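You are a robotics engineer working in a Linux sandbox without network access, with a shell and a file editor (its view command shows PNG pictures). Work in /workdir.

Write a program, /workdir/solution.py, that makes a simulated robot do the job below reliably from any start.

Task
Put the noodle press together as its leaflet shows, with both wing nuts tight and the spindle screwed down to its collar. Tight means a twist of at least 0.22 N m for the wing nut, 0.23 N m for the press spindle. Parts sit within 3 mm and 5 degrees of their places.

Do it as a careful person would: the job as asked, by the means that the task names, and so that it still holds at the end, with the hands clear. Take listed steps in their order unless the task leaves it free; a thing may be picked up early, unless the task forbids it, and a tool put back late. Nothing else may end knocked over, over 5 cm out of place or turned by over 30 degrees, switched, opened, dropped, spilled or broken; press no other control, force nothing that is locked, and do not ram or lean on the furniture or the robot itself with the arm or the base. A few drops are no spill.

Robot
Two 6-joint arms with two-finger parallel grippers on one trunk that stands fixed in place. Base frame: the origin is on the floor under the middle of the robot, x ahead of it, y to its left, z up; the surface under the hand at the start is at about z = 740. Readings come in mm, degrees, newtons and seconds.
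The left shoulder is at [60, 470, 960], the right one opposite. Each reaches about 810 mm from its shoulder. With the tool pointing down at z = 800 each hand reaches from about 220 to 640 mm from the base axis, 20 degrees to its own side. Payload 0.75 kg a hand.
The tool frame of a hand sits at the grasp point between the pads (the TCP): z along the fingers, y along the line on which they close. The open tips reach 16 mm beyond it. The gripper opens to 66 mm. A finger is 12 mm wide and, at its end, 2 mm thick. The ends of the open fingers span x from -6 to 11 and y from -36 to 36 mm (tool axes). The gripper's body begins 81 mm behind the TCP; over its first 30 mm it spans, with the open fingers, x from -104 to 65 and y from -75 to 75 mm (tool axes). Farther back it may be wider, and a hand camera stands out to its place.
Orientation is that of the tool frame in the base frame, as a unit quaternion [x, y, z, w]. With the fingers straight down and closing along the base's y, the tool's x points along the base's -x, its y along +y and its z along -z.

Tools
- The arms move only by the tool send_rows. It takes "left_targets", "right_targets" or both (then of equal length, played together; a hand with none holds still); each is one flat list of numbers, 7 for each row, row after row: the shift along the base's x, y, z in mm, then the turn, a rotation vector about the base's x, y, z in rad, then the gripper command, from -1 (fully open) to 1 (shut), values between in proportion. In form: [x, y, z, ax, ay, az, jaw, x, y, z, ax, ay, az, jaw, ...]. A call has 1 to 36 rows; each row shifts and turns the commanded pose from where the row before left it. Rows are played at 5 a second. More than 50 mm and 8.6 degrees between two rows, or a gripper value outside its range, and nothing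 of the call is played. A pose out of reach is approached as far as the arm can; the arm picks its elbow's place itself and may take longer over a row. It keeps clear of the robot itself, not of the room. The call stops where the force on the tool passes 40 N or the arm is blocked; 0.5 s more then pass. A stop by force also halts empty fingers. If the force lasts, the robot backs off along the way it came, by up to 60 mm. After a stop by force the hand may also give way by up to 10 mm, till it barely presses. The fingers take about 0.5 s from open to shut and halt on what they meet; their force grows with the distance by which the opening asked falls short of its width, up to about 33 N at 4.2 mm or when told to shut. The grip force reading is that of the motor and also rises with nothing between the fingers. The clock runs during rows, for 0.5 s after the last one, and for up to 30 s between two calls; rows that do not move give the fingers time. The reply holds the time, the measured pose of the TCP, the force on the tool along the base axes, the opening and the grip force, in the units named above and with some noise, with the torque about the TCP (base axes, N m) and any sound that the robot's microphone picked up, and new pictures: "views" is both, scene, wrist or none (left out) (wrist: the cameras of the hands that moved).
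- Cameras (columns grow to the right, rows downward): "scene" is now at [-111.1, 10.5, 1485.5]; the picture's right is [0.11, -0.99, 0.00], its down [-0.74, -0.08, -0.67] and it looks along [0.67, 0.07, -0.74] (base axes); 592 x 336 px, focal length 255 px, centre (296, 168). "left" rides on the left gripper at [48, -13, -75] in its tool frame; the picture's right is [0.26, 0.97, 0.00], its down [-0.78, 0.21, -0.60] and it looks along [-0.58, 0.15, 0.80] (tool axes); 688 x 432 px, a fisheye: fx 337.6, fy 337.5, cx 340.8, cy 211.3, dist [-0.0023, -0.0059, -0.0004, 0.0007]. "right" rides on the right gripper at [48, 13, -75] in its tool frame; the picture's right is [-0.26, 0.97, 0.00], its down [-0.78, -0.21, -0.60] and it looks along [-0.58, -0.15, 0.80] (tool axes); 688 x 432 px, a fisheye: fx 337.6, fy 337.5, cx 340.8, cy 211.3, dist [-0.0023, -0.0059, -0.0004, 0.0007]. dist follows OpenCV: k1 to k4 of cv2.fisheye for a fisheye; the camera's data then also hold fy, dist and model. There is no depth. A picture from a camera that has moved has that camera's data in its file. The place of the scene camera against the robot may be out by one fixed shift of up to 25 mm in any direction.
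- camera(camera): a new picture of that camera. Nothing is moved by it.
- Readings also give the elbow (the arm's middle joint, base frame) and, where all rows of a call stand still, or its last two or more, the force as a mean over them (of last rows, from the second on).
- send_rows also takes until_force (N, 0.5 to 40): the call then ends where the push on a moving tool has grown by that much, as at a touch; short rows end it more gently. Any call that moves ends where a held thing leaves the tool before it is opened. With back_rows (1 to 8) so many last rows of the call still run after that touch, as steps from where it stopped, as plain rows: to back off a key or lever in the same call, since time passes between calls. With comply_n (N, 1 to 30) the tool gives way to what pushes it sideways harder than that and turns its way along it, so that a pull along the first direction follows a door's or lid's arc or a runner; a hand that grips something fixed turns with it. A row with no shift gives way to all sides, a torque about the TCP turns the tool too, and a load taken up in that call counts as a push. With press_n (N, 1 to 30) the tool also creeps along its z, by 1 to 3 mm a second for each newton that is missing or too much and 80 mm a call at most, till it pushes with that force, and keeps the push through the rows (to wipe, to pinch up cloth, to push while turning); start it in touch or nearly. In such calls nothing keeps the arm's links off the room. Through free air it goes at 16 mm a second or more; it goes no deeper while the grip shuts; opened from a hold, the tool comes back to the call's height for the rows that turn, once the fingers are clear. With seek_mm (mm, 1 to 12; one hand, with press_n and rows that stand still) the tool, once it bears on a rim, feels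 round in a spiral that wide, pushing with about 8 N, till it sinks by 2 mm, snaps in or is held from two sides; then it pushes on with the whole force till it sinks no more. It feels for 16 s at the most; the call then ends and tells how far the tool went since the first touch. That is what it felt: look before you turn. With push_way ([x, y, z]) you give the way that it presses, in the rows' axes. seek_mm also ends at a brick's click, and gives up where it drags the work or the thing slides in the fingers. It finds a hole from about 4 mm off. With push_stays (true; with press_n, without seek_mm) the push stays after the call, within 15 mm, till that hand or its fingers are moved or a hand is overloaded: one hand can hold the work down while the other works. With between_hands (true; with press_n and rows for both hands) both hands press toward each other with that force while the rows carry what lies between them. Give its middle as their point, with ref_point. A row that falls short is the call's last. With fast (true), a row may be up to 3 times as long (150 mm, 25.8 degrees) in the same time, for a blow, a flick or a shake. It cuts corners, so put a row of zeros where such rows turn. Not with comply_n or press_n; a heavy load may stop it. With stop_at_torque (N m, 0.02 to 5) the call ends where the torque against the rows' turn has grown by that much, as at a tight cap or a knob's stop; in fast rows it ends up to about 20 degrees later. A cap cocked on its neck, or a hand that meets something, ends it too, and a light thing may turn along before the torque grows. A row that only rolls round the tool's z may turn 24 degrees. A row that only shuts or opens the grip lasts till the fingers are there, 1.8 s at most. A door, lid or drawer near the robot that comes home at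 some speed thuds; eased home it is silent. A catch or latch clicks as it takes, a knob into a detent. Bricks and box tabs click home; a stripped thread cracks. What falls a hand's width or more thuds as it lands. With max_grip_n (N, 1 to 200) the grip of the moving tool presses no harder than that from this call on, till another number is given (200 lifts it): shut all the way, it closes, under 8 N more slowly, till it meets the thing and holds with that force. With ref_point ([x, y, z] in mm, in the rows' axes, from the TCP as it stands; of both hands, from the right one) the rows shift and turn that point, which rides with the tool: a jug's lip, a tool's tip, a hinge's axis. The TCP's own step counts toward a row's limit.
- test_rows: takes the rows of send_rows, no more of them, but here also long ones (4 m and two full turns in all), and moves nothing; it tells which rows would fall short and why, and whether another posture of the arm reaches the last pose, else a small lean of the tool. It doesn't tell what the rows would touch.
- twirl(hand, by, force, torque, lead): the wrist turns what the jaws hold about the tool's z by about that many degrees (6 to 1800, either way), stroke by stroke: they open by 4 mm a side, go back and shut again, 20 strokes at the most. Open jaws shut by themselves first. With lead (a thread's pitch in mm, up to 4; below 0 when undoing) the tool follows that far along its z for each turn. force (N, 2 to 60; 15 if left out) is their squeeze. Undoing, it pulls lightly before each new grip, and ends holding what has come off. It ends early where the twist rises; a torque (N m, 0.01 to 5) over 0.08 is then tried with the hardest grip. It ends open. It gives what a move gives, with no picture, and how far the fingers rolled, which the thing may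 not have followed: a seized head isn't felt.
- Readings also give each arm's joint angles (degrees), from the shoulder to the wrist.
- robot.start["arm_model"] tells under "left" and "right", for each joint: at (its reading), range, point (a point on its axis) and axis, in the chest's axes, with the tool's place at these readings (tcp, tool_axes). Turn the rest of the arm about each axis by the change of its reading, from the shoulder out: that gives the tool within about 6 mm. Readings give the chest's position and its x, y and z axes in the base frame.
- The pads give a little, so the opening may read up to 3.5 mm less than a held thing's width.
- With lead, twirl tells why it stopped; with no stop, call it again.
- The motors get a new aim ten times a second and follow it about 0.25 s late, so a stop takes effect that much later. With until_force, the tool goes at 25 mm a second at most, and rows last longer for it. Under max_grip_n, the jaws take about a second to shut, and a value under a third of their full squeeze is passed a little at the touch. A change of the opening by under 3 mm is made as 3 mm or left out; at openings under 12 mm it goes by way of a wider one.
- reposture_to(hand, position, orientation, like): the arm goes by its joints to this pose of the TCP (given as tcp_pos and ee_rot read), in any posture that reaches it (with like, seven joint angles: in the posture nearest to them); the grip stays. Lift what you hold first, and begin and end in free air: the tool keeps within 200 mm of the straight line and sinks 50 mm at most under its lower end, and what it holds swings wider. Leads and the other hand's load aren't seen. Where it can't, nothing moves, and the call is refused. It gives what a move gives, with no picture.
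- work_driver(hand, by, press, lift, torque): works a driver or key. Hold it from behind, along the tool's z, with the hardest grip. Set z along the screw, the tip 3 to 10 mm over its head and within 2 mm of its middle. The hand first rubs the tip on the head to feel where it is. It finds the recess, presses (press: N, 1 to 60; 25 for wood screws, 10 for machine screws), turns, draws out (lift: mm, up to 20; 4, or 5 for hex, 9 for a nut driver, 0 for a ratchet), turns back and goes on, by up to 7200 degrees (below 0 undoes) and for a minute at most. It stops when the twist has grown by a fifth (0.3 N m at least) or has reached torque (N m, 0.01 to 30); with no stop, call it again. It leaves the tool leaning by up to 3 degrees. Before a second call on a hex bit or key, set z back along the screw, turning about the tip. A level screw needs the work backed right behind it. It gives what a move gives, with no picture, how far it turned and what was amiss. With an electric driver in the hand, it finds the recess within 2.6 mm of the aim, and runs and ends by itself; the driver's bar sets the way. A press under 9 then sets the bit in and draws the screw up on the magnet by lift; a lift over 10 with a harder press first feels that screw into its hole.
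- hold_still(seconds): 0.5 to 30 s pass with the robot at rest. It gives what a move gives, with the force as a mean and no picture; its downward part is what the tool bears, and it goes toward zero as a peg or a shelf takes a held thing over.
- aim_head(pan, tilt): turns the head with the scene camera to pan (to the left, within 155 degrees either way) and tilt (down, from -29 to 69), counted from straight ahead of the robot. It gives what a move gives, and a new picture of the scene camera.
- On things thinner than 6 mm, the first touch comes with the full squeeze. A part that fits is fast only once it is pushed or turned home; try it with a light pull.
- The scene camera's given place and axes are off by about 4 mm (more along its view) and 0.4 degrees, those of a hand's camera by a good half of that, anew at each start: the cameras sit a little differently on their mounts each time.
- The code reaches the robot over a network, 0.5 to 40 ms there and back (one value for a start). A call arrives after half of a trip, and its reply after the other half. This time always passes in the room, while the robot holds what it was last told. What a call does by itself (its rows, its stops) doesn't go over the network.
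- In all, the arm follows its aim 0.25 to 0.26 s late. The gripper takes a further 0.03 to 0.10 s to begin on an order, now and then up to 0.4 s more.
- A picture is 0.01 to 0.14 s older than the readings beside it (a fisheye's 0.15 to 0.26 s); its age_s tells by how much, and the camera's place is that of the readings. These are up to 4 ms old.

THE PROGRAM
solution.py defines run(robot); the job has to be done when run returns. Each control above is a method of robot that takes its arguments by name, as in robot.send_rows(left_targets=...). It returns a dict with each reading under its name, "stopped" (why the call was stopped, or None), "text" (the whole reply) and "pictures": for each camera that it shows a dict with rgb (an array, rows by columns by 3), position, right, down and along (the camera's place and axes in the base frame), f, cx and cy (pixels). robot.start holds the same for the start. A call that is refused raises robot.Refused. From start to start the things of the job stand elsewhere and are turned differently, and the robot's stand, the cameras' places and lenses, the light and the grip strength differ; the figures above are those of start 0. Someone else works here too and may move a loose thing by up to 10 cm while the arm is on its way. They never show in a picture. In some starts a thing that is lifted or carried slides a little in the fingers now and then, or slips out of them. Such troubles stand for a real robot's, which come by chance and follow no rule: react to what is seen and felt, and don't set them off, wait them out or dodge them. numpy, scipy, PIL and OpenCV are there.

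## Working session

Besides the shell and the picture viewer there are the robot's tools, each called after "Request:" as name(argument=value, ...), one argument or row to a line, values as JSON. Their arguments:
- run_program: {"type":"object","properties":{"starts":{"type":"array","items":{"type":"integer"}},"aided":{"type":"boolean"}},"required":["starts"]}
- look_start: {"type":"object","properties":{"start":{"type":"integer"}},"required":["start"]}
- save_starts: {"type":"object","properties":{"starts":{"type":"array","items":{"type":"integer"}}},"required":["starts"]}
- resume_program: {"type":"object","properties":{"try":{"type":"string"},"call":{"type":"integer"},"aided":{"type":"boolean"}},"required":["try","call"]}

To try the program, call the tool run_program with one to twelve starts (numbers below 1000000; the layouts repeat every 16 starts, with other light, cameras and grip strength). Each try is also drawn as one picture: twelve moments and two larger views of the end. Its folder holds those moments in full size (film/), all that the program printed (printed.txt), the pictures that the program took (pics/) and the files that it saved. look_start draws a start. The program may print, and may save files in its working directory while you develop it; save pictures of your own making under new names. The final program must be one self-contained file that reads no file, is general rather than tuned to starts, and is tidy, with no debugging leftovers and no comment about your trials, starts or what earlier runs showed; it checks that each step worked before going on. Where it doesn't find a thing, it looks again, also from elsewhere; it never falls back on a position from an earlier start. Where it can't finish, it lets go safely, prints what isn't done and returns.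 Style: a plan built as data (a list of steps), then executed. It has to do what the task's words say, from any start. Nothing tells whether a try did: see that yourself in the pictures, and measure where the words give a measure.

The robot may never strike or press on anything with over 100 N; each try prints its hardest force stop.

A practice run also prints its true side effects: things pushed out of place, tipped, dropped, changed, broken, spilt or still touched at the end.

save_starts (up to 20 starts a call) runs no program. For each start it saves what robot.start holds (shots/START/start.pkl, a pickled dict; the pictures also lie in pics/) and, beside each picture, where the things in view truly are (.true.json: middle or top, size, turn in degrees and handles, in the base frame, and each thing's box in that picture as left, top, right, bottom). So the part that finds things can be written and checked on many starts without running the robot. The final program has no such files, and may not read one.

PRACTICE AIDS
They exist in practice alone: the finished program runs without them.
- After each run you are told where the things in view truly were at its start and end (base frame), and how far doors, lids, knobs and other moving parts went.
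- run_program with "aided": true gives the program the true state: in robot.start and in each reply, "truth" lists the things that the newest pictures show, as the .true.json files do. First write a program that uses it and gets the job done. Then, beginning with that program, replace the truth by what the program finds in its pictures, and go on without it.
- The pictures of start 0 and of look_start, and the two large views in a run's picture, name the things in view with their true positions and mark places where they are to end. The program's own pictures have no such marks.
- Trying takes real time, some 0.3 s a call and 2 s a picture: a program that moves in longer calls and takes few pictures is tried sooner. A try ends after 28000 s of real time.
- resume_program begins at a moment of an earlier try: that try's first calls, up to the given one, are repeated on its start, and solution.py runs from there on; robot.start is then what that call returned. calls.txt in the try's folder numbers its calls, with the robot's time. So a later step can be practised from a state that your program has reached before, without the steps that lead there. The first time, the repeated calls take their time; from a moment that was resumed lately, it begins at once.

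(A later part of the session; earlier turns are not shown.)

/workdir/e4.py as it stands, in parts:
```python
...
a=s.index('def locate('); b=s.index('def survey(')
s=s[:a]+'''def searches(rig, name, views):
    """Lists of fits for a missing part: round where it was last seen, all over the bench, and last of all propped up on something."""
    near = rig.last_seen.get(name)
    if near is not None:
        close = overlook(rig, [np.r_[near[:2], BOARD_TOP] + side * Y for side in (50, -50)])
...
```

Request:
run_program(
  starts=[111,112,113,115,119,122],
  aided=true,
)

```text
start 111: the program ran to its end; ended at 3031 s after 896 calls; force stops 0; side effects: none; picture: runs/053_start111/film.png
truly, at the start (base frame, mm): cradle plate middle [292.0, 339.0, 759.0], turned -99.0 degrees; noodle die middle [241.0, 171.0, 764.0], turned -30.0 degrees; press barrel middle [491.0, 299.0, 789.0], turned -90.0 degrees; piston middle [472.0, 369.0, 781.0], turned -135.0 degrees; spacer sleeve middle [477.0, -157.0, 807.0], turned -90.0 degrees; spacer sleeve middle [477.0, -207.0, 807.0], turned -90.0 degrees; cross bar middle [382.0, 290.0, 760.0], turned -90.0 degrees; wing nut middle [224.0, -36.0, 749.0], turned 63.0 degrees; wing nut middle [282.0, 85.0, 761.0], turned 101.0 degrees; press spindle middle [477.0, -265.0, 803.0], turned 0.0 degrees; press base middle [407.0, 40.0, 857.0], turned -90.0 degrees; noodle press board middle [407.0, 40.0, 746.0], turned -90.0 degrees; drying stand middle [477.0, -215.0, 775.0], turned -90.0 degrees; noodle press leaflet middle [730.0, 10.0, 873.0], turned -101.0 degrees; staff t-shirt middle [574.0, 572.0, 784.0], its own corners (two of the hem, then the upper outer ends) [[480.0, 564.0, 744.0],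 [585.0, 591.0, 742.0], [494.0, 443.0, 752.0], [504.0, 632.0, 741.0]], the middle of its top edge [685.0, 540.0, 745.0], 12% lying open
truly, at the end (base frame, mm): cradle plate middle [408.0, 40.0, 834.0], turned 90.0 degrees; noodle die middle [407.0, 40.0, 845.0], turned -164.0 degrees; press barrel middle [407.0, 40.0, 881.0], turned 61.0 degrees; piston middle [407.0, 40.0, 872.0], turned 46.0 degrees; spacer sleeve middle [408.0, 110.0, 886.0], turned -75.0 degrees; spacer sleeve middle [407.0, -29.0, 886.0], turned 93.0 degrees; cross bar middle [407.0, 40.0, 939.0], turned 90.0 degrees; wing nut middle [407.0, 110.0, 958.0], turned 14.0 degrees; press spindle middle [477.0, -265.0, 803.0], turned 0.0 degrees; drying stand middle [478.0, -215.0, 775.0], turned -90.0 degrees; staff t-shirt middle [574.0, 572.0, 784.0], its own corners (two of the hem, then the upper outer ends) [[480.0, 564.0, 744.0], [585.0, 591.0, 742.0], [494.0, 443.0, 752.0], [504.0, 632.0, 741.0]], the middle of its top edge [685.0, 540.0, 745.0], 12% lying open
 [12 #501 the fingers missed the nut right]
 [12 #566 the nut right is nowhere to be seen]
 [12 #607 the fingers missed the nut right]
 [12 #628 the nut right has slipped out of the fingers]
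 [12 #686 the nut right is nowhere to be seen]
 [12 #759 the nut right is nowhere to be seen]
 [12 #825 the nut right is nowhere to be seen]
 [12 #895 the nut right is nowhere to be seen]
FAILED at step 12
sim s by step 0:19 1:44 2:0 3:161 4:103 5:102 6:92 7:23 8:132 9:135 10:121 11:380 12:1715 pla[1,0] t0 die[0,0] t0 bar[0,0] t0 pis[0,0] t0
real 3381 s, cpu 492, calls 896, 485 MB

start 112: the program ran to its end; ended at 2442 s after 930 calls; force stops 0; side effects: none; picture: runs/053_start112/film.png
truly, at the start (base frame, mm): cradle plate middle [319.0, 354.0, 759.0], turned -107.0 degrees; noodle die middle [558.0, 207.0, 764.0], turned 111.0 degrees; press barrel middle [493.0, 360.0, 789.0], turned -16.0 degrees; piston middle [487.0, 434.0, 769.0], turned 5.0 degrees; spacer sleeve middle [527.0, -157.0, 807.0], turned -90.0 degrees; spacer sleeve middle [527.0, -207.0, 807.0], turned -90.0 degrees; cross bar middle [432.0, 290.0, 760.0], turned -90.0 degrees; wing nut middle [341.0, -124.0, 761.0], turned 100.0 degrees; wing nut middle [614.0, -258.0, 761.0], turned -21.0 degrees; press spindle middle [527.0, -265.0, 803.0], turned 0.0 degrees; press base middle [457.0, 40.0, 857.0], turned -90.0 degrees; noodle press board middle [457.0, 40.0, 746.0], turned -90.0 degrees; drying stand middle [527.0, -215.0, 775.0], turned -90.0 degrees
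truly, at the end (base frame, mm): cradle plate middle [458.0, 39.0, 834.0], turned 90.0 degrees; noodle die middle [458.0, 39.0, 845.0], turned 38.0 degrees; press barrel middle [458.0, 40.0, 881.0], turned -177.0 degrees; piston middle [457.0, 41.0, 872.0], turned -158.0 degrees; spacer sleeve middle [458.0, 109.0, 886.0], turned -61.0 degrees; spacer sleeve middle [457.0, -31.0, 886.0], turned -104.0 degrees; cross bar middle [456.0, 41.0, 939.0], turned -90.0 degrees; wing nut middle [457.0, 110.0, 958.0], turned 79.0 degrees; wing nut middle [457.0, -30.0, 958.0], turned -56.0 degrees; press spindle middle [456.0, 41.0, 950.0], turned 89.0 degrees; drying stand middle [525.0, -218.0, 775.0], turned -89.0 degrees; staff t-shirt middle [624.0, 573.0, 784.0], its own corners (two of the hem, then the upper outer ends) [[530.0, 564.0, 744.0], [634.0, 592.0, 742.0], [543.0, 443.0, 752.0], [554.0, 632.0, 741.0]], the middle of its top edge [735.0, 540.0, 745.0], 12% lying open
sim s by step 0:19 1:55 2:0 3:177 4:80 5:126 6:105 7:25 8:122 9:116 10:214 11:370 12:547 13:481 pla[1,-1] t0 die[1,-1] t0 bar[1,0] t0 pis[0,1] t0
real 3368 s, cpu 161, calls 930, 334 MB

start 113: the program ran to its end; ended at 2502 s after 918 calls; force stops 0; side effects: none; picture: runs/053_start113/film.png
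truly, at the start (base frame, mm): cradle plate middle [242.0, 340.0, 759.0], turned -90.0 degrees; noodle die middle [419.0, 301.0, 764.0], turned 91.0 degrees; press barrel middle [332.0, 516.0, 765.0], turned -6.0 degrees; piston middle [467.0, 412.0, 781.0], turned 126.0 degrees; spacer sleeve middle [427.0, -107.0, 807.0], turned -90.0 degrees; spacer sleeve middle [427.0, -157.0, 807.0], turned -90.0 degrees; cross bar middle [332.0, 340.0, 760.0], turned -90.0 degrees; wing nut middle [240.0, -21.0, 761.0], turned 90.0 degrees; wing nut middle [329.0, -55.0, 761.0], turned 120.0 degrees; press spindle middle [427.0, -215.0, 803.0], turned 0.0 degrees; press base middle [357.0, 90.0, 857.0], turned -90.0 degrees; noodle press board middle [357.0, 90.0, 746.0], turned -90.0 degrees; drying stand middle [427.0, -165.0, 775.0], turned -90.0 degrees; staff t-shirt middle [524.0, 622.0, 784.0], its own corners (two of the hem, then the upper outer ends) [[430.0, 614.0, 744.0], [535.0, 641.0, 742.0], [444.0, 493.0, 752.0], [454.0, 682.0, 741.0]], the middle of its top edge [635.0, 590.0, 745.0], 12% lying open; noodle press leaflet middle [653.0, 194.0, 873.0], turned -88.0 degrees
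truly, at the end (base frame, mm): cradle plate middle [358.0, 90.0, 834.0], turned 90.0 degrees; noodle die middle [358.0, 91.0, 845.0], turned -118.0 degrees; press barrel middle [358.0, 91.0, 881.0], turned 171.0 degrees; piston middle [358.0, 91.0, 872.0], turned -147.0 degrees; spacer sleeve middle [358.0, 160.0, 886.0], turned -177.0 degrees; spacer sleeve middle [357.0, 21.0, 886.0], turned -61.0 degrees; cross bar middle [357.0, 90.0, 939.0], turned -90.0 degrees; wing nut middle [357.0, 160.0, 958.0], turned -70.0 degrees; wing nut middle [357.0, 20.0, 958.0], turned 112.0 degrees; press spindle middle [357.0, 90.0, 950.0], turned 64.0 degrees; staff t-shirt middle [524.0, 622.0, 784.0], its own corners (two of the hem, then the upper outer ends) [[430.0, 614.0, 744.0], [535.0, 641.0, 742.0], [444.0, 493.0, 752.0], [454.0, 682.0, 741.0]], the middle of its top edge [635.0, 590.0, 745.0], 12% lying open; drying stand middle [427.0, -165.0, 775.0], turned -90.0 degrees; press base middle [357.0, 90.0, 857.0], turned -90.0 degrees
sim s by step 0:19 1:59 2:0 3:168 4:90 5:93 6:112 7:69 8:142 9:132 10:133 11:403 12:486 13:589 pla[1,0] t0 die[1,1] t0 bar[1,1] t180 pis[1,1] t0
real 3340 s, cpu 178, calls 918, 379 MB

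start 115: the program ran to its end; ended at 2355 s after 893 calls; force stops 0; side effects: none; picture: runs/053_start115/film.png
truly, at the start (base frame, mm): cradle plate middle [276.0, 287.0, 759.0], turned -110.0 degrees; noodle die middle [256.0, -68.0, 764.0], turned 1.0 degrees; press barrel middle [443.0, 227.0, 789.0], turned -15.0 degrees; piston middle [438.0, 337.0, 781.0], turned 103.0 degrees; spacer sleeve middle [477.0, -207.0, 807.0], turned -90.0 degrees; spacer sleeve middle [477.0, -257.0, 807.0], turned -90.0 degrees; cross bar middle [375.0, 318.0, 760.0], turned 86.0 degrees; wing nut middle [221.0, 31.0, 748.0], turned -109.0 degrees; wing nut middle [394.0, -243.0, 761.0], turned -118.0 degrees; press spindle middle [477.0, -315.0, 803.0], turned 0.0 degrees; press base middle [407.0, -10.0, 857.0], turned -90.0 degrees; noodle press board middle [407.0, -10.0, 746.0], turned -90.0 degrees; drying stand middle [477.0, -265.0, 775.0], turned -90.0 degrees
truly, at the end (base frame, mm): cradle plate middle [407.0, -9.0, 834.0], turned 90.0 degrees; noodle die middle [407.0, -9.0, 845.0], turned -90.0 degrees; press barrel middle [407.0, -10.0, 881.0], turned 171.0 degrees; piston middle [406.0, -10.0, 872.0], turned 133.0 degrees; spacer sleeve middle [407.0, 61.0, 886.0], turned -14.0 degrees; spacer sleeve middle [406.0, -79.0, 886.0], turned -46.0 degrees; cross bar middle [406.0, -10.0, 939.0], turned -90.0 degrees; wing nut middle [407.0, 60.0, 958.0], turned 84.0 degrees; wing nut middle [407.0, -80.0, 958.0], turned 169.0 degrees; press spindle middle [406.0, -10.0, 950.0], turned 60.0 degrees; drying stand middle [476.0, -268.0, 775.0], turned -90.0 degrees; staff t-shirt middle [574.0, 522.0, 784.0], its own corners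 (two of the hem, then the upper outer ends) [[480.0, 514.0, 744.0], [585.0, 541.0, 742.0], [494.0, 393.0, 752.0], [504.0, 582.0, 741.0]], the middle of its top edge [685.0, 490.0, 745.0], 12% lying open
 [3 #43 the cradle has slipped out of the fingers]
 [11 #341 the nut left is not where it was]
sim s by step 0:19 1:96 2:0 3:207 4:66 5:147 6:116 7:20 8:102 9:111 10:118 11:522 12:366 13:458 pla[0,1] t0 die[0,1] t0 bar[0,0] t0 pis[-1,0] t0
real 3196 s, cpu 190, calls 893, 372 MB

start 119: the program ran to its end; ended at 3009 s after 1184 calls; force stops 0; side effects: none; picture: runs/053_start119/film.png
truly, at the start (base frame, mm): cradle plate middle [392.0, 240.0, 759.0], turned -90.0 degrees; noodle die middle [584.0, 144.0, 764.0], turned 167.0 degrees; press barrel middle [617.0, 234.0, 789.0], turned -153.0 degrees; piston middle [548.0, 274.0, 781.0], turned -177.0 degrees; spacer sleeve middle [577.0, -207.0, 807.0], turned -90.0 degrees; spacer sleeve middle [577.0, -257.0, 807.0], turned -90.0 degrees; cross bar middle [477.0, 216.0, 760.0], turned 82.0 degrees; wing nut middle [478.0, -284.0, 761.0], turned 25.0 degrees; press spindle middle [577.0, -315.0, 803.0], turned 0.0 degrees; press base middle [507.0, -10.0, 857.0], turned -90.0 degrees; noodle press board middle [507.0, -10.0, 746.0], turned -90.0 degrees
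truly, at the end (base frame, mm): cradle plate middle [506.0, -11.0, 834.0], turned -90.0 degrees; noodle die middle [507.0, -10.0, 845.0], turned 175.0 degrees; press barrel middle [507.0, -10.0, 881.0], turned -94.0 degrees; piston middle [507.0, -10.0, 872.0], turned -99.0 degrees; spacer sleeve middle [507.0, 61.0, 886.0], turned -76.0 degrees; spacer sleeve middle [507.0, -80.0, 886.0], turned -136.0 degrees; cross bar middle [506.0, -9.0, 939.0], turned 90.0 degrees; wing nut middle [507.0, 60.0, 958.0], turned 2.0 degrees; wing nut middle [507.0, -80.0, 958.0], turned 163.0 degrees; press spindle middle [506.0, -9.0, 950.0], turned 47.0 degrees; drying stand middle [576.0, -266.0, 775.0], turned -90.0 degrees
 [1 #46 the stand is nowhere to be seen]
 [11 #538 the nut left has slipped out of the fingers]
sim s by step 0:21 1:345 2:0 3:247 4:116 5:159 6:133 7:36 8:137 9:120 10:107 11:648 12:366 13:565 pla[-1,-1] t0 die[0,0] t0 bar[0,0] t0 pis[0,0] t0
real 4066 s, cpu 218, calls 1184, 535 MB

start 122: the program ran to its end; ended at 2575 s after 1075 calls; force stops 0; side effects: none; picture: runs/053_start122/film.png
truly, at the start (base frame, mm): cradle plate middle [390.0, 265.0, 759.0], turned -91.0 degrees; noodle die middle [633.0, 8.0, 764.0], turned 62.0 degrees; press barrel middle [622.0, 195.0, 789.0], turned -90.0 degrees; piston middle [507.0, 336.0, 769.0], turned 10.0 degrees; spacer sleeve middle [577.0, -257.0, 807.0], turned -90.0 degrees; spacer sleeve middle [577.0, -307.0, 807.0], turned -90.0 degrees; cross bar middle [482.0, 190.0, 760.0], turned -90.0 degrees; wing nut middle [419.0, -137.0, 761.0], turned -76.0 degrees; wing nut middle [374.0, -289.0, 761.0], turned 121.0 degrees; press spindle middle [577.0, -365.0,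 803.0], turned 0.0 degrees; press base middle [507.0, -60.0, 857.0], turned -90.0 degrees; noodle press board middle [507.0, -60.0, 746.0], turned -90.0 degrees
truly, at the end (base frame, mm): cradle plate middle [506.0, -60.0, 834.0], turned -90.0 degrees; noodle die middle [505.0, -61.0, 845.0], turned 34.0 degrees; press barrel middle [506.0, -61.0, 881.0], turned -41.0 degrees; piston middle [506.0, -61.0, 872.0], turned 69.0 degrees; spacer sleeve middle [508.0, 9.0, 886.0], turned -69.0 degrees; spacer sleeve middle [507.0, -130.0, 886.0], turned -1.0 degrees; cross bar middle [507.0, -60.0, 939.0], turned -91.0 degrees; wing nut middle [507.0, 10.0, 958.0], turned 47.0 degrees; wing nut middle [507.0, -130.0, 958.0], turned 145.0 degrees; press spindle middle [507.0, -60.0, 950.0], turned 45.0 degrees; drying stand middle [577.0, -315.0, 775.0], turned -90.0 degrees
 [4 #75 the die is not where it was]
 [11 #407 the nut left has slipped out of the fingers]
sim s by step 0:21 1:54 2:0 3:129 4:226 5:130 6:140 7:39 8:118 9:127 10:85 11:681 12:354 13:468 pla[-1,0] t0 die[-2,-1] t0 bar[-1,-1] t0 pis[-1,-1] t0
real 3692 s, cpu 181, calls 1075, 421 MB
```

```bash
cd /workdir && awk '/=== STEP 12/{p=1} p' runs/053_start111/log.txt | grep -v "settle\|^ #[0-9]* look [a-z]* | base [^|]*| board [^|]*$" | cut -c1-220 | head -90; grep -n "nut" runs/053_start111/log.txt | head -12 | cut -c1-200
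```

```text
=== STEP 12 screw the second wing nut tight
    hunt nut right 50/0.46[208 -34 747] 46/0.45[208 -34 747] 
    lay nut right at[223 -36 749] t89 err[-0.2  0.4  0.4] y63 t86 dz2.0 
    examine nut right True 
    plan_carry PLAN nut right r 1.7 fall0 pt[ 0 -8 16] w39 take 47/-36 put 42/-99 
    refind nut right True 0.47/70 z0.9 at[223 -36 749] t89 err[ 0.3 -0.2  0.1] y63 t86
    refind nut right True 0.39/92 z1.2 at[223 -36 749] t88 err[ 0.2  0.  -0.2] y63 t86
 #500 send_rows STOPPED stopped in row 1 (right hand): the held thing left the tool; the commanded pose is now the measured one []
 #500 ['heard: thud']
 [12 #501 the fingers missed the nut right]
Setback at 'screw the second wing nut tight': the fingers missed the nut right.
    hunt nut right  
    examine nut right False 
    hunt nut right -0/0.22[503 106 751] -0/0.22[503 106 751] 
    hunt nut right  
    examine nut right False 
    hunt nut right -3/0.26[ 438 -277  769] -40/0.13[ 484 -136  770] (9s)
    hunt nut right 10/0.34[ 482 -297  777] -12/0.20[ 465 -294  762] (3s)
    examine nut right False (4s)
    hunt nut right -24/0.21[ 460 -142  763] -32/0.15[ 463 -142  763] (3s)
    examine nut right False (4s)
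    hunt nut right -18/0.14[435  26 849] -18/0.14[435  26 849] (6s)
    hunt nut right  
    examine nut right False (4s)
    hunt nut right  
 [12 #566 the nut right is nowhere to be seen]
Setback at 'screw the second wing nut tight': the nut right is nowhere to be seen.
    hunt nut right  
    hunt nut right 29/0.38[403 108 945] -32/0.12[ 440 -140  763] (9s)
    hunt nut right  (3s)
    lay nut right at[408 110 957] t0 err[ 0.6  0.3 -1.2] y14 t0 dz-0.0 
    examine nut right True (4s)
    plan_carry PLAN nut right l 0.4 fall0 pt[ 0 -2 16] w39 take 25/104 put 25/135 
    refind nut right True 0.52/83 z0.5 at[408 110 957] t0 err[ 0.5  0.1 -1.4] y14 t0
    refind nut right True 0.50/95 z0.4 at[408 110 957] t0 err[ 0.6  0.  -1.4] y14 t0
 [12 #607 the fingers missed the nut right]
Setback at 'screw the second wing nut tight': the fingers missed the nut right.
    hunt nut right  (4s)
    lay nut right at[408 110 957] t0 err[ 0.8  0.2 -0.8] y14 t0 dz-0.0 
    examine nut right True (4s)
    plan_carry PLAN nut right l 0.4 fall0 pt[ 0 -2 16] w39 take 25/104 put 25/150 
    refind nut right True 0.55/63 z0.3 at[408 110 957] t0 err[ 0.6 -0.1 -0.9] y14 t0
    refind nut right True 0.60/93 z0.6 at[407 110 957] t0 err[ 0.5  0.  -0.8] y14 t0
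    take width 39.3 grip off [ 3.7  0.  -6.5] [ 0. -0.  0.] 
 #628 send_rows STOPPED stopped in row 7 (left hand): the held thing left the tool; the commanded pose is now the measured one []
 [12 #628 the nut right has slipped out of the fingers]
Setback at 'screw the second wing nut tight': the nut right has slipped out of the fingers.
    hunt nut right -4/0.22[ 441 -199  771] -5/0.21[ 441 -204  771] (5s)
    hunt nut right 0/0.00[ 456 -268  773] -40/0.14[ 440 -177  771] (4s)
    examine nut right False (5s)
    hunt nut right 5/0.33[ 438 -274  769] -31/0.16[ 438 -160  769] (8s)
    hunt nut right 8/0.36[ 508 -250  781] -12/0.20[ 465 -293  761] (3s)
    examine nut right False (4s)
    hunt nut right  (3s)
    examine nut right False (4s)
    hunt nut right -13/0.16[394  71 852] -13/0.16[394  71 852] (6s)
    hunt nut right -11/0.17[479  69 778] -15/0.07[478  71 778] (32s)
    hunt nut right -23/0.11[428  49 840] -23/0.11[428  49 840] 
    examine nut right False 
 [12 #686 the nut right is nowhere to be seen]
Setback at 'screw the second wing nut tight': the nut right is nowhere to be seen.
    hunt nut right 3/0.33[ 441 -252  771] -24/0.04[259 -75 751] (5s)
    hunt nut right 16/0.47[ 440 -273  753] -29/0.13[ 437 -179  768] 
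    examine nut right False (4s)
    hunt nut right -44/0.14[ 512 -163  771] -44/0.14[ 512 -163  771] (4s)
    examine nut right False (5s)
    hunt nut right -2/0.27[ 438 -277  769] -37/0.12[ 470 -148  769] (8s)
    hunt nut right  
    examine nut right False (3s)
    hunt nut right  (3s)
    examine nut right False (4s)
    hunt nut right -13/0.15[ 488 -293  770] -13/0.15[ 488 -293  770] (6s)
    hunt nut right 4/0.33[ 491 -294  760] -18/0.18[ 471 -295  766] 
    examine nut right False (4s)
    hunt nut right -3/0.01[409  -4 779] -28/0.02[468  71 795] (36s)
    hunt nut right  
    examine nut right False 
    hunt nut right -5/0.20[423  50 838] -5/0.20[423  50 838] 
    examine nut right False 
 [12 #759 the nut right is nowhere to be seen]
Setback at 'screw the second wing nut tight': the nut right is nowhere to be seen.
    hunt nut right -5/0.21[ 441 -201  771] -6/0.21[ 441 -195  771] (5s)
    hunt nut right -29/0.18[ 440 -228  771] -34/0.16[ 440 -170  772] (3s)
    examine nut right False (4s)
    hunt nut right 2/0.31[ 438 -274  769] -44/0.11[ 440 -201  772] (8s)
    hunt nut right 8/0.37[ 509 -240  770] -11/0.15[ 423 -205  751] (3s)
    examine nut right False (4s)
    hunt nut right  
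    examine nut right False (4s)
    hunt nut right -29/0.05[ 416 -199  760] -29/0.05[ 416 -199  760] (6s)
28:    hunt nut left 13/0.41[266  80 760] -25/0.13[ 441 -138  761] (5s)
29:    lay nut left at[282  85 761] t90 err[0.3 0.4 0.1] y101 t90 dz0.8 
30:    hunt nut right 12/0.39[210 -33 748] -25/0.13[ 441 -138  761] (5s)
31:    lay nut right at[225 -35 750] t89 err[0.6 0.8 1. ] y63 t86 dz1.8 
43:    easiest nut left 1.7 
44:    easiest nut left 1.6 
45:    easiest nut right 2.1 
46:    easiest nut right 2.1 
289:=== STEP 11 screw the first wing nut tight
292:    lay nut left at[281  88 761] t90 err[-0.5 -0.   1.1] y101 t90 dz2.2 
293:    examine nut left True 
294:    plan_carry PLAN nut left l 1.9 fall0 pt[ 0 -9 16] w39 take 15/40 put 77/145 
```

View /workdir/runs/053_start111/film.png

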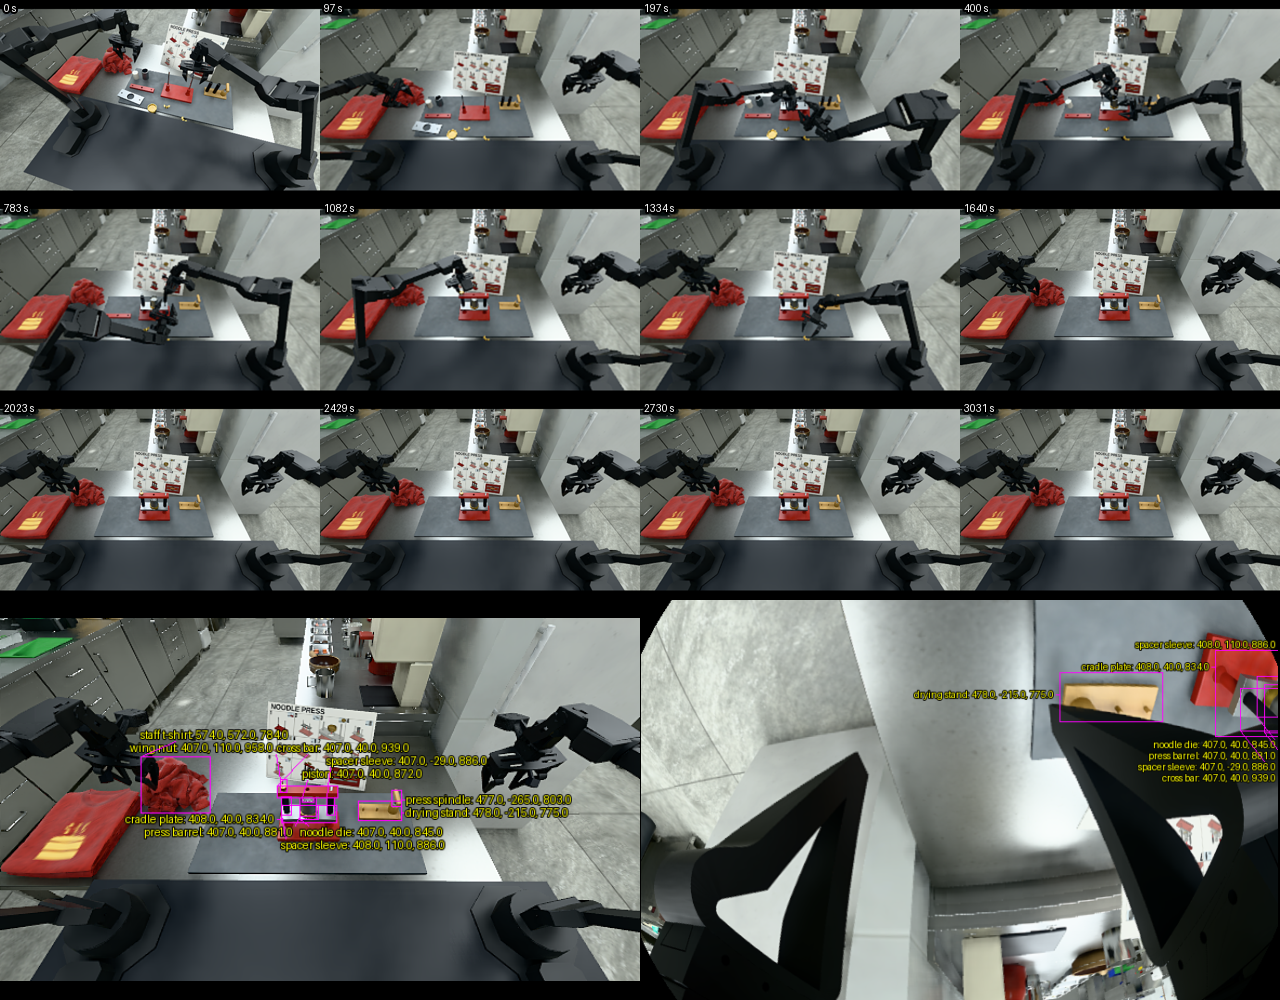

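```bash
cd /workdir && cat calls.py; python3 calls.py 053_start111 490 503 | cut -c1-260; ls runs/053_start111/ov49* runs/053_start111/ov48* runs/053_start111/ov50*
```

```text
import pickle,sys,numpy as np
np.set_printoptions(precision=1,suppress=True,linewidth=200)
L=pickle.load(open('runs/%s/log.pkl'%sys.argv[1],'rb')); a,b=int(sys.argv[2]),int(sys.argv[3])
for n,name,arg,r in L:
    if a<=n<=b:
        h=arg.get('hand') or ('left' if 'left_targets' in arg else 'right'); rows=np.reshape(arg.get(h+'_targets',[0]*7),(-1,7))
        print(n,name[:4],h[0],'%.0f'%r['clock'],len(rows),rows[:,:3].sum(0),'j%.0f'%(33*(1-rows[-1,6])),''.join('%s=%s '%(k[:5],v) for k,v in arg.items() if 'targets' not in k and name=='send_rows'),'->',np.array(r[h+'_tcp_pos']),'F',np.round(r[h+'_contact_force']).astype(int),'w',r[h+'_gripper_width'],(r['stopped'] or '')[:50])
490 send r 1334 11 [ 2.  -5.  -7.8] j52  -> [232.4 -37.7 815.8] F [-4 -3  3] w 52.1 
491 send r 1335 1 [0.  0.  0.1] j52 views=wrist  -> [232.4 -37.7 815.8] F [-2 -3  2] w 52.1 
492 send r 1337 6 [  2.   -2.6 -30.7] j52  -> [233.  -41.4 784.9] F [-3 -3  3] w 52.1 
493 send r 1337 1 [-0.1  0.   0. ] j52 views=wrist  -> [233.  -41.4 784.9] F [-5 -4  3] w 52.1 
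494 send r 1340 10 [ 0.6  1.1 -5. ] j52  -> [234.  -39.7 779.7] F [-4 -3  3] w 52.1 
495 send r 1342 5 [-4.6  1.2 -9.7] j52  -> [234.9 -40.  770.4] F [-1 -1  1] w 52.1 
496 send r 1343 5 [ 0.  -0.1 -3.5] j52  -> [234.9 -40.1 768.4] F [-2 -1  2] w 52.1 
497 send r 1345 5 [ 0.  -0.1 -3.5] j52  -> [234.9 -39.1 766.5] F [-2 -2  5] w 52.1 
498 send r 1346 5 [ 0.   0.  -3.5] j52  -> [236.7 -36.8 766.3] F [-3 -3  8] w 52.3 
499 send r 1348 3 [0. 0. 0.] j0 max_g=6  -> [237.7 -33.8 768.5] F [ 2  2 12] w 34.0 
500 send r 1349 3 [ 6.   5.5 12.9] j52 max_g=200  -> [237.1 -36.2 765.2] F [-3 -3  1] w 0.0 stopped in row 1 (right hand): the held thing left
501 send r 1351 7 [-2.1 -4.1 45.8] j52  -> [234.  -39.  805.4] F [ 4  5 -5] w 52.5 
502 send r 1358 34 [  79.1 -391.4  245. ] j52  -> [ 317.4 -426.5 1061. ] F [4 1 2] w 52.5 
503 send l 1362 16 [ -86.4 -346.4  -95.1] j66  -> [234.4  80.  966.5] F [1 0 2] w 65.9 
runs/053_start111/ov484.jpg
runs/053_start111/ov487.jpg
runs/053_start111/ov489.jpg
runs/053_start111/ov491.jpg
runs/053_start111/ov493.jpg
runs/053_start111/ov504.jpg
runs/053_start111/ov507.jpg
runs/053_start111/ov509.jpg
```

```bash
cd /workdir && cat src/c_kit.py; sed -n 108,243p src/i_grasps.py
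```

```text
# ------------------------------------------------------------------- the kit
# Each thing's origin is the middle of its underside (the board's: of its top); long things lie along y.
ROD = 70.0  # how far the rods stand from the middle of the base


def base_shape():
    shape = Shape(2.0)
    shape.box((-60, -105, 0), (60, 105, 18.4), RED, 3.3)
    for y in (ROD, -ROD):
        shape.drum(10.8, 24.4, 75, RED, (0, y), rings=(False, True), weight=0.6)
        shape.ring((0, y), 18.4, 15.8, weight=0.6)
        shape.drum(3.8, 75, 210, GREY, (0, y), rings=(False, True))
    return shape


def nut_shape():
    shape = Shape(0.7).drum(9, 0.5, 12.25, YELLOW, bore=(5.1, 0.5, 12.25))
    outline = np.array([(8.7, 3.6), (19.75, 9.5), (19.75, 22), (12, 22), (8.7, 15)])
    for side in (1, -1):
        faces = [np.c_[side * outline[:, 0], np.full(5, y), outline[:, 1]] for y in (2, -2)]
        shape.hull(np.vstack(faces), YELLOW)
        for face in faces:
            for a, b in zip(face, face[1:]):
                shape.line(a, b)
        for a, b in zip(faces[0][1:4], faces[1][1:4]):
            shape.line(a, b)
    return shape


KIT = {
    "base": base_shape(),
    "board": Shape(5.0).box((-170, -370, -12), (170, 370, 0), GREY, 4, weight=0.5),
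    "stand": Shape(2.0).box((-35, -75, 0), (35, 75, 10), YELLOW, 2).drum(17.8, 10, 46, YELLOW, (0, -50), (7, 10, 46), weight=0.6),
    "cradle": Shape().box((-31, -88, 0), (31, 88, 14), GREY, holes=[(0, ROD, 4.6), (0, -ROD, 4.6), (0, 0, 24.3)]),
    "die": Shape().drum(22.5, 0, 8, YELLOW, rings=(True, False)).drum(29, 8, 24, YELLOW, bore=(25.4, 10.5, 24)),
    "barrel": Shape().drum(24.4, 0, 75, GREY, bore=(21.8, 0, 75)),
    "piston": Shape().drum(20.4, 0, 57.5, WHITE),
    "sleeve": Shape().drum(10.7, 0, 90, BLACK, bore=(5.1, 0, 90)),
    "bar": Shape().box((-16, -88, 0), (16, 88, 16), RED, holes=[(0, ROD, 4.5), (0, -ROD, 4.5), (0, 0, 6)]),
    "nut": nut_shape(),
    "spindle": Shape().box((-8, -34, 64.5), (8, 34, 82), YELLOW, 5).drum(10.3, 36.8, 43, GREY).drum(5.4, 0, 64.5, GREY, rings=(True, False)),
}


def kind_of(name):
    return name.split()[0]


def shape_of(name):
    return KIT[kind_of(name)]


def finger_shape(side):
    """A finger, with the inner edge of its tip in the plane y = 0 of the tool frame."""
    shape, mirror = Shape(0.5), np.array([1, side, 1])
    tip = np.array([(-1.34, 0, 16.3), (8.35, 0, 16.4), (8.35, 2.3, 16.4), (-1.34, 2.3, 16.3)]) * mirror
    knuckle = np.array([(-21.5, 5.6, -39), (19.7, 5.6, -39), (19.7, 25.6, -39), (-21.5, 22, -39)]) * mirror
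    shape.hull(np.vstack([tip, knuckle]), BLACK)
    shape.hull(np.array([(x, y, z) for x in (-22, 25) for y, z in ((4, -39), (30, -39), (0, -81), (35, -81))]) * mirror, BLACK)
    shape.line(tip[0], tip[1], margin=1.5)
    for corner, share in ((0, 0.83), (2, 0.48)):
        shape.line(tip[corner], tip[corner] + share * (knuckle[corner] - tip[corner]), margin=1.5)
    return shape


FINGERS = {side: finger_shape(side) for side in (1, -1)}


def palm_shape():
    """The gripper's body in the tool frame: rail, motor, the tall block on its back, and the camera."""
    shape = Shape(4.0)
    for low, high in (((-28, -75, -115), (25, 75, -81)), ((-30, -32, -220), (28, 32, -115)),
                      ((-60, -15, -135), (-28, 15, -108)), ((25, -21, -100), (62, 21, -70))):
        shape.box(low, high, BLACK)
    shape.hull(np.array([(x, y, z) for x, z in ((-104, -86), (-55, -108), (-55, -135), (-104, -135)) for y in (-23, 23)]), BLACK)
    return shape


def block(low, high):
    return Shape(20.0).box(low, high, BLACK)


PALM = palm_shape()
LINK = block((-28, -28, -20), (28, 28, 300))
def ease(rig, hand, parts, grasps, rises, bodies, slack=np.inf):
    """What it costs to hold parts at these poses by these grasps, at each of some rises and those before it.

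    The result is rises x parts x grasps. The fingers are open by the slack, or as for taking the part.
    """
    tools = (parts[:, None] @ grasps["tool"]).reshape(-1, 4, 4)
    opening = np.tile(np.minimum(grasps["opening"], grasps["width"] + slack), len(parts))
    cost, room = np.where(tools[:, 2, 2] < -0.1, 0.0, np.inf), np.full((2, len(tools)), ROOMY)
    first, costs = None, []
    for rise in rises:
        q = rig.belief.joints(hand, pose(rise * Z) @ tools)
        first = q if first is None else first
        cost = np.maximum(cost, strain(q) + np.where(np.abs(q - first).max(1) < 1.2, 0, np.inf))
        ok = np.flatnonzero(np.isfinite(cost) & (room.min(0) > 0))
        if len(ok):
            room[:, ok] = np.minimum(room[:, ok], hand_clearance(*rig.belief.links(hand, q[ok]), opening[ok], bodies))
        costs.append(np.where(room.min(0) > 0, cost + 0.8 * np.exp(-np.maximum(room, 0) / [[2], [6]]).sum(0), np.inf))
    return np.reshape(costs, (len(rises), len(parts), len(grasps)))


class Carry:
    """A way to move a part: with this hand, taking it as if it stood at start, by this grasp, to end.

    fall is how far over its seat it is let go, or None if end is only a stop-over; retreat is how far the hand then rises.
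    """

    def __init__(self, cost, name, hand, start, grasp, end, fall=None):
        self.cost, self.name, self.hand, self.start, self.grasp, self.end, self.fall = cost, name, hand, start, grasp, end, fall
        self.retreat = 30 if fall is None else max(handling(name).entry - fall, 25)


def lift_for(rig, name):
    """How far a part has to be lifted straight up to be free."""
    cloud, bodies = PART_CLOUDS[kind_of(name)], rig.bodies([name])
    rises = np.arange(25, 220, 5.0)
    room = cloud.clearance(np.array([shifted(rig.where(name), rise * Z) for rise in rises]), bodies)
    return rises[np.argmax(room > 10)]


def taking_costs(rig, name, bodies):
    """Grasps and, for each hand, what it costs to take a part by them, as if it lay in each of its like poses."""
    how, rises = handling(name), np.linspace(max(lift_for(rig, name), 55), 0, 4)
    parts = rig.where(name) @ how.likes

    def costs_of(grasps):
        before = grasps.copy()
        before["tool"] = grasps["first"]
        costs = {hand: ease(rig, hand, parts, before, rises, bodies)[-1] + grasps["cost"] for hand in HANDS}
        for hand, missed in rig.misses:
            costs[hand] += np.exp(-np.sum(((parts[:, None] @ grasps["first"] - missed) / [0.5, 0.5, 0.5, 30]) ** 2, (2, 3)))
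        return grasps, costs

    grasps, costs = costs_of(how.grasps)
    return (grasps, costs) if min(cost.min() for cost in costs.values()) < 2 else costs_of(np.r_[grasps, rough_grasps(rig, name)])


def putting_costs(rig, hand, name, grasps, bodies):
    """The heights at which a part may be let go, the ways round in which it fits, and the costs: falls x ends x grasps."""
    how = handling(name)
    ends = seat_of(rig, name) @ spins(2 if how.span else 24)
    falls = np.unique(np.linspace(*how.falls, 1 + int(np.ceil(np.ptp(how.falls) / 10))))[::-1]
    costs = ease(rig, hand, ends, grasps, np.r_[np.arange(how.entry + 20, falls[0] + 5, -25), falls], bodies, 10)[-len(falls):]
    return falls, ends, costs + (falls - falls[-1])[:, None, None] / 50 + np.where(grasps["fits"], 0, np.inf)


def plan_carry(rig, name, later=None):
    """The best way to bring a part to its seat or, failing that, to a spot from which it can be brought there.

    If its turn only comes later, when these bodies are about, then it is always brought to such a spot.
    """
    how, bodies = handling(name), rig.keep_out + rig.bodies([name])
    grasps, taking = taking_costs(rig, name, bodies)

    def carry_by(hand, k, cost, end, fall=None):
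        start = rig.where(name) @ how.likes[taking[hand][:, k].argmin()] @ grasps[k]["first"] @ inv(grasps[k]["tool"])
        return Carry(cost, name, hand, start, grasps[k], end, fall)

    plans, onward_costs = [], {}
    for hand in HANDS:
        falls, ends, putting = putting_costs(rig, hand, name, how.grasps, later or bodies)
        onward_costs[hand] = putting.min((0, 1)) + how.grasps["cost"]
        cost = taking[hand].min(0)[:len(how.grasps)] + putting + (np.inf if later else 0)
        f, e, k = np.unravel_index(cost.argmin(), cost.shape)
        plans.append(carry_by(hand, k, cost[f, e, k], ends[e], falls[f]))
    takes = {hand: cheapest(taking[hand].min(0)) for hand in HANDS}
    puts = {hand: cheapest(onward_costs[hand], 100) for hand in HANDS}
    for rests, steady in stop_overs(rig, name):
        if min(plan.cost for plan in plans) < STOP_OVER + 1.5 or not any(map(len, takes.values())):
            break

        def there(hand, chosen, around):
            alike = (rests[:, None] @ how.likes).reshape(-1, 4, 4)
            return ease(rig, hand, alike, grasps[chosen], (50, 0), around)[-1].reshape(len(rests), len(how.likes), -1)

        onward = np.full(len(rests), 6 + angle_between(rests[0, :3, 2], Z) / 45)  # with one more stop-over
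        for hand in HANDS if steady else ():
            cost = there(hand, puts[hand], later or bodies) + onward_costs[hand][puts[hand]]
            onward = np.minimum(onward, cost.min((1, 2), initial=np.inf))
        for hand in filter(lambda hand: len(takes[hand]), HANDS):
            cost = there(hand, takes[hand], bodies) + taking[hand].min(0)[takes[hand]] + onward[:, None, None] + STOP_OVER
            r, s, k = np.unravel_index(cost.argmin(), cost.shape)
            plans.append(carry_by(hand, takes[hand][k], cost[r, s, k], rests[r] @ how.likes[s]))
    plan = min(plans, key=lambda plan: plan.cost)
    if not np.isfinite(plan.cost):
        raise Setback("there is no way to take the " + name)
    return plan


def cheapest(costs, most=24):
    order = np.argsort(costs)[:most]
    return order[np.isfinite(costs[order])]


def has_room(rig, name, poses):
    """Whether a part at these poses lies wholly on the board, clear of all else."""
    on_board = np.array([rig.inland(apply(T, shape_of(name).corners)).min() > 6 for T in poses])
    return on_board & (PART_CLOUDS[kind_of(name)].clearance(poses, rig.keep_out[1:] + rig.bodies([name, "board"])) > 8)


def stop_overs(rig, name, count=4):
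    """Sets of poses in which a part can be let go on the board, in easy reach and with room around it; and whether it then stays so."""
    how, shape = handling(name), shape_of(name)
    grid = apply(rig.where("board"), [(x, y, 0) for x in range(-135, 136, 15) for y in range(-340, 341, 20)])
    grid = grid[np.any([has_room(rig, name, np.array([pose(p) @ spin for p in grid])) for spin in spins(4)[:2]], 0)]
    bodies = rig.keep_out[1:] + rig.bodies([name, "board"])
    room = np.min([body.distance(apply(inv(T), grid + lift * Z)) for body, T in bodies for lift in (5, 15)], 0)
    far = np.max([np.linalg.norm(grid - shoulder(hand), axis=1) for hand in HANDS], 0)
    score = np.minimum(room, 70) - 0.3 * np.maximum(far - 580, 0) + 0.3 * np.minimum(rig.inland(grid), 80)
    steady = how.rests + [rig.where(name)[:3, :3]] * (kind_of(name) == "nut" and rig.belief.carrier(name) is None)
    for _ in range(count if len(grid) else 0):
        spot = grid[score.argmax()]
        score = score - 1000 * (np.linalg.norm(grid - spot, axis=1) < 80)
        for k, R in enumerate(steady + how.topples):
            poses = pose(spot) @ spins(1 if how.turns > 2 and R is UPRIGHT else 24) @ resting(shape, R, np.zeros(3))
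            if has_room(rig, name, poses).any():
                yield poses[has_room(rig, name, poses)], k < len(steady)
```

```bash
cd /workdir && python3 - <<'E'
import cv2,numpy as np
ims=[cv2.imread('runs/053_start111/ov%d.jpg'%n) for n in (487,489,493,507)]
ims=[cv2.resize(i,(860,540)) for i in ims]
cv2.imwrite('pics/a.png',np.vstack([np.hstack(ims[:2]),np.hstack(ims[2:])]))
E
```

```text
(no output)
```

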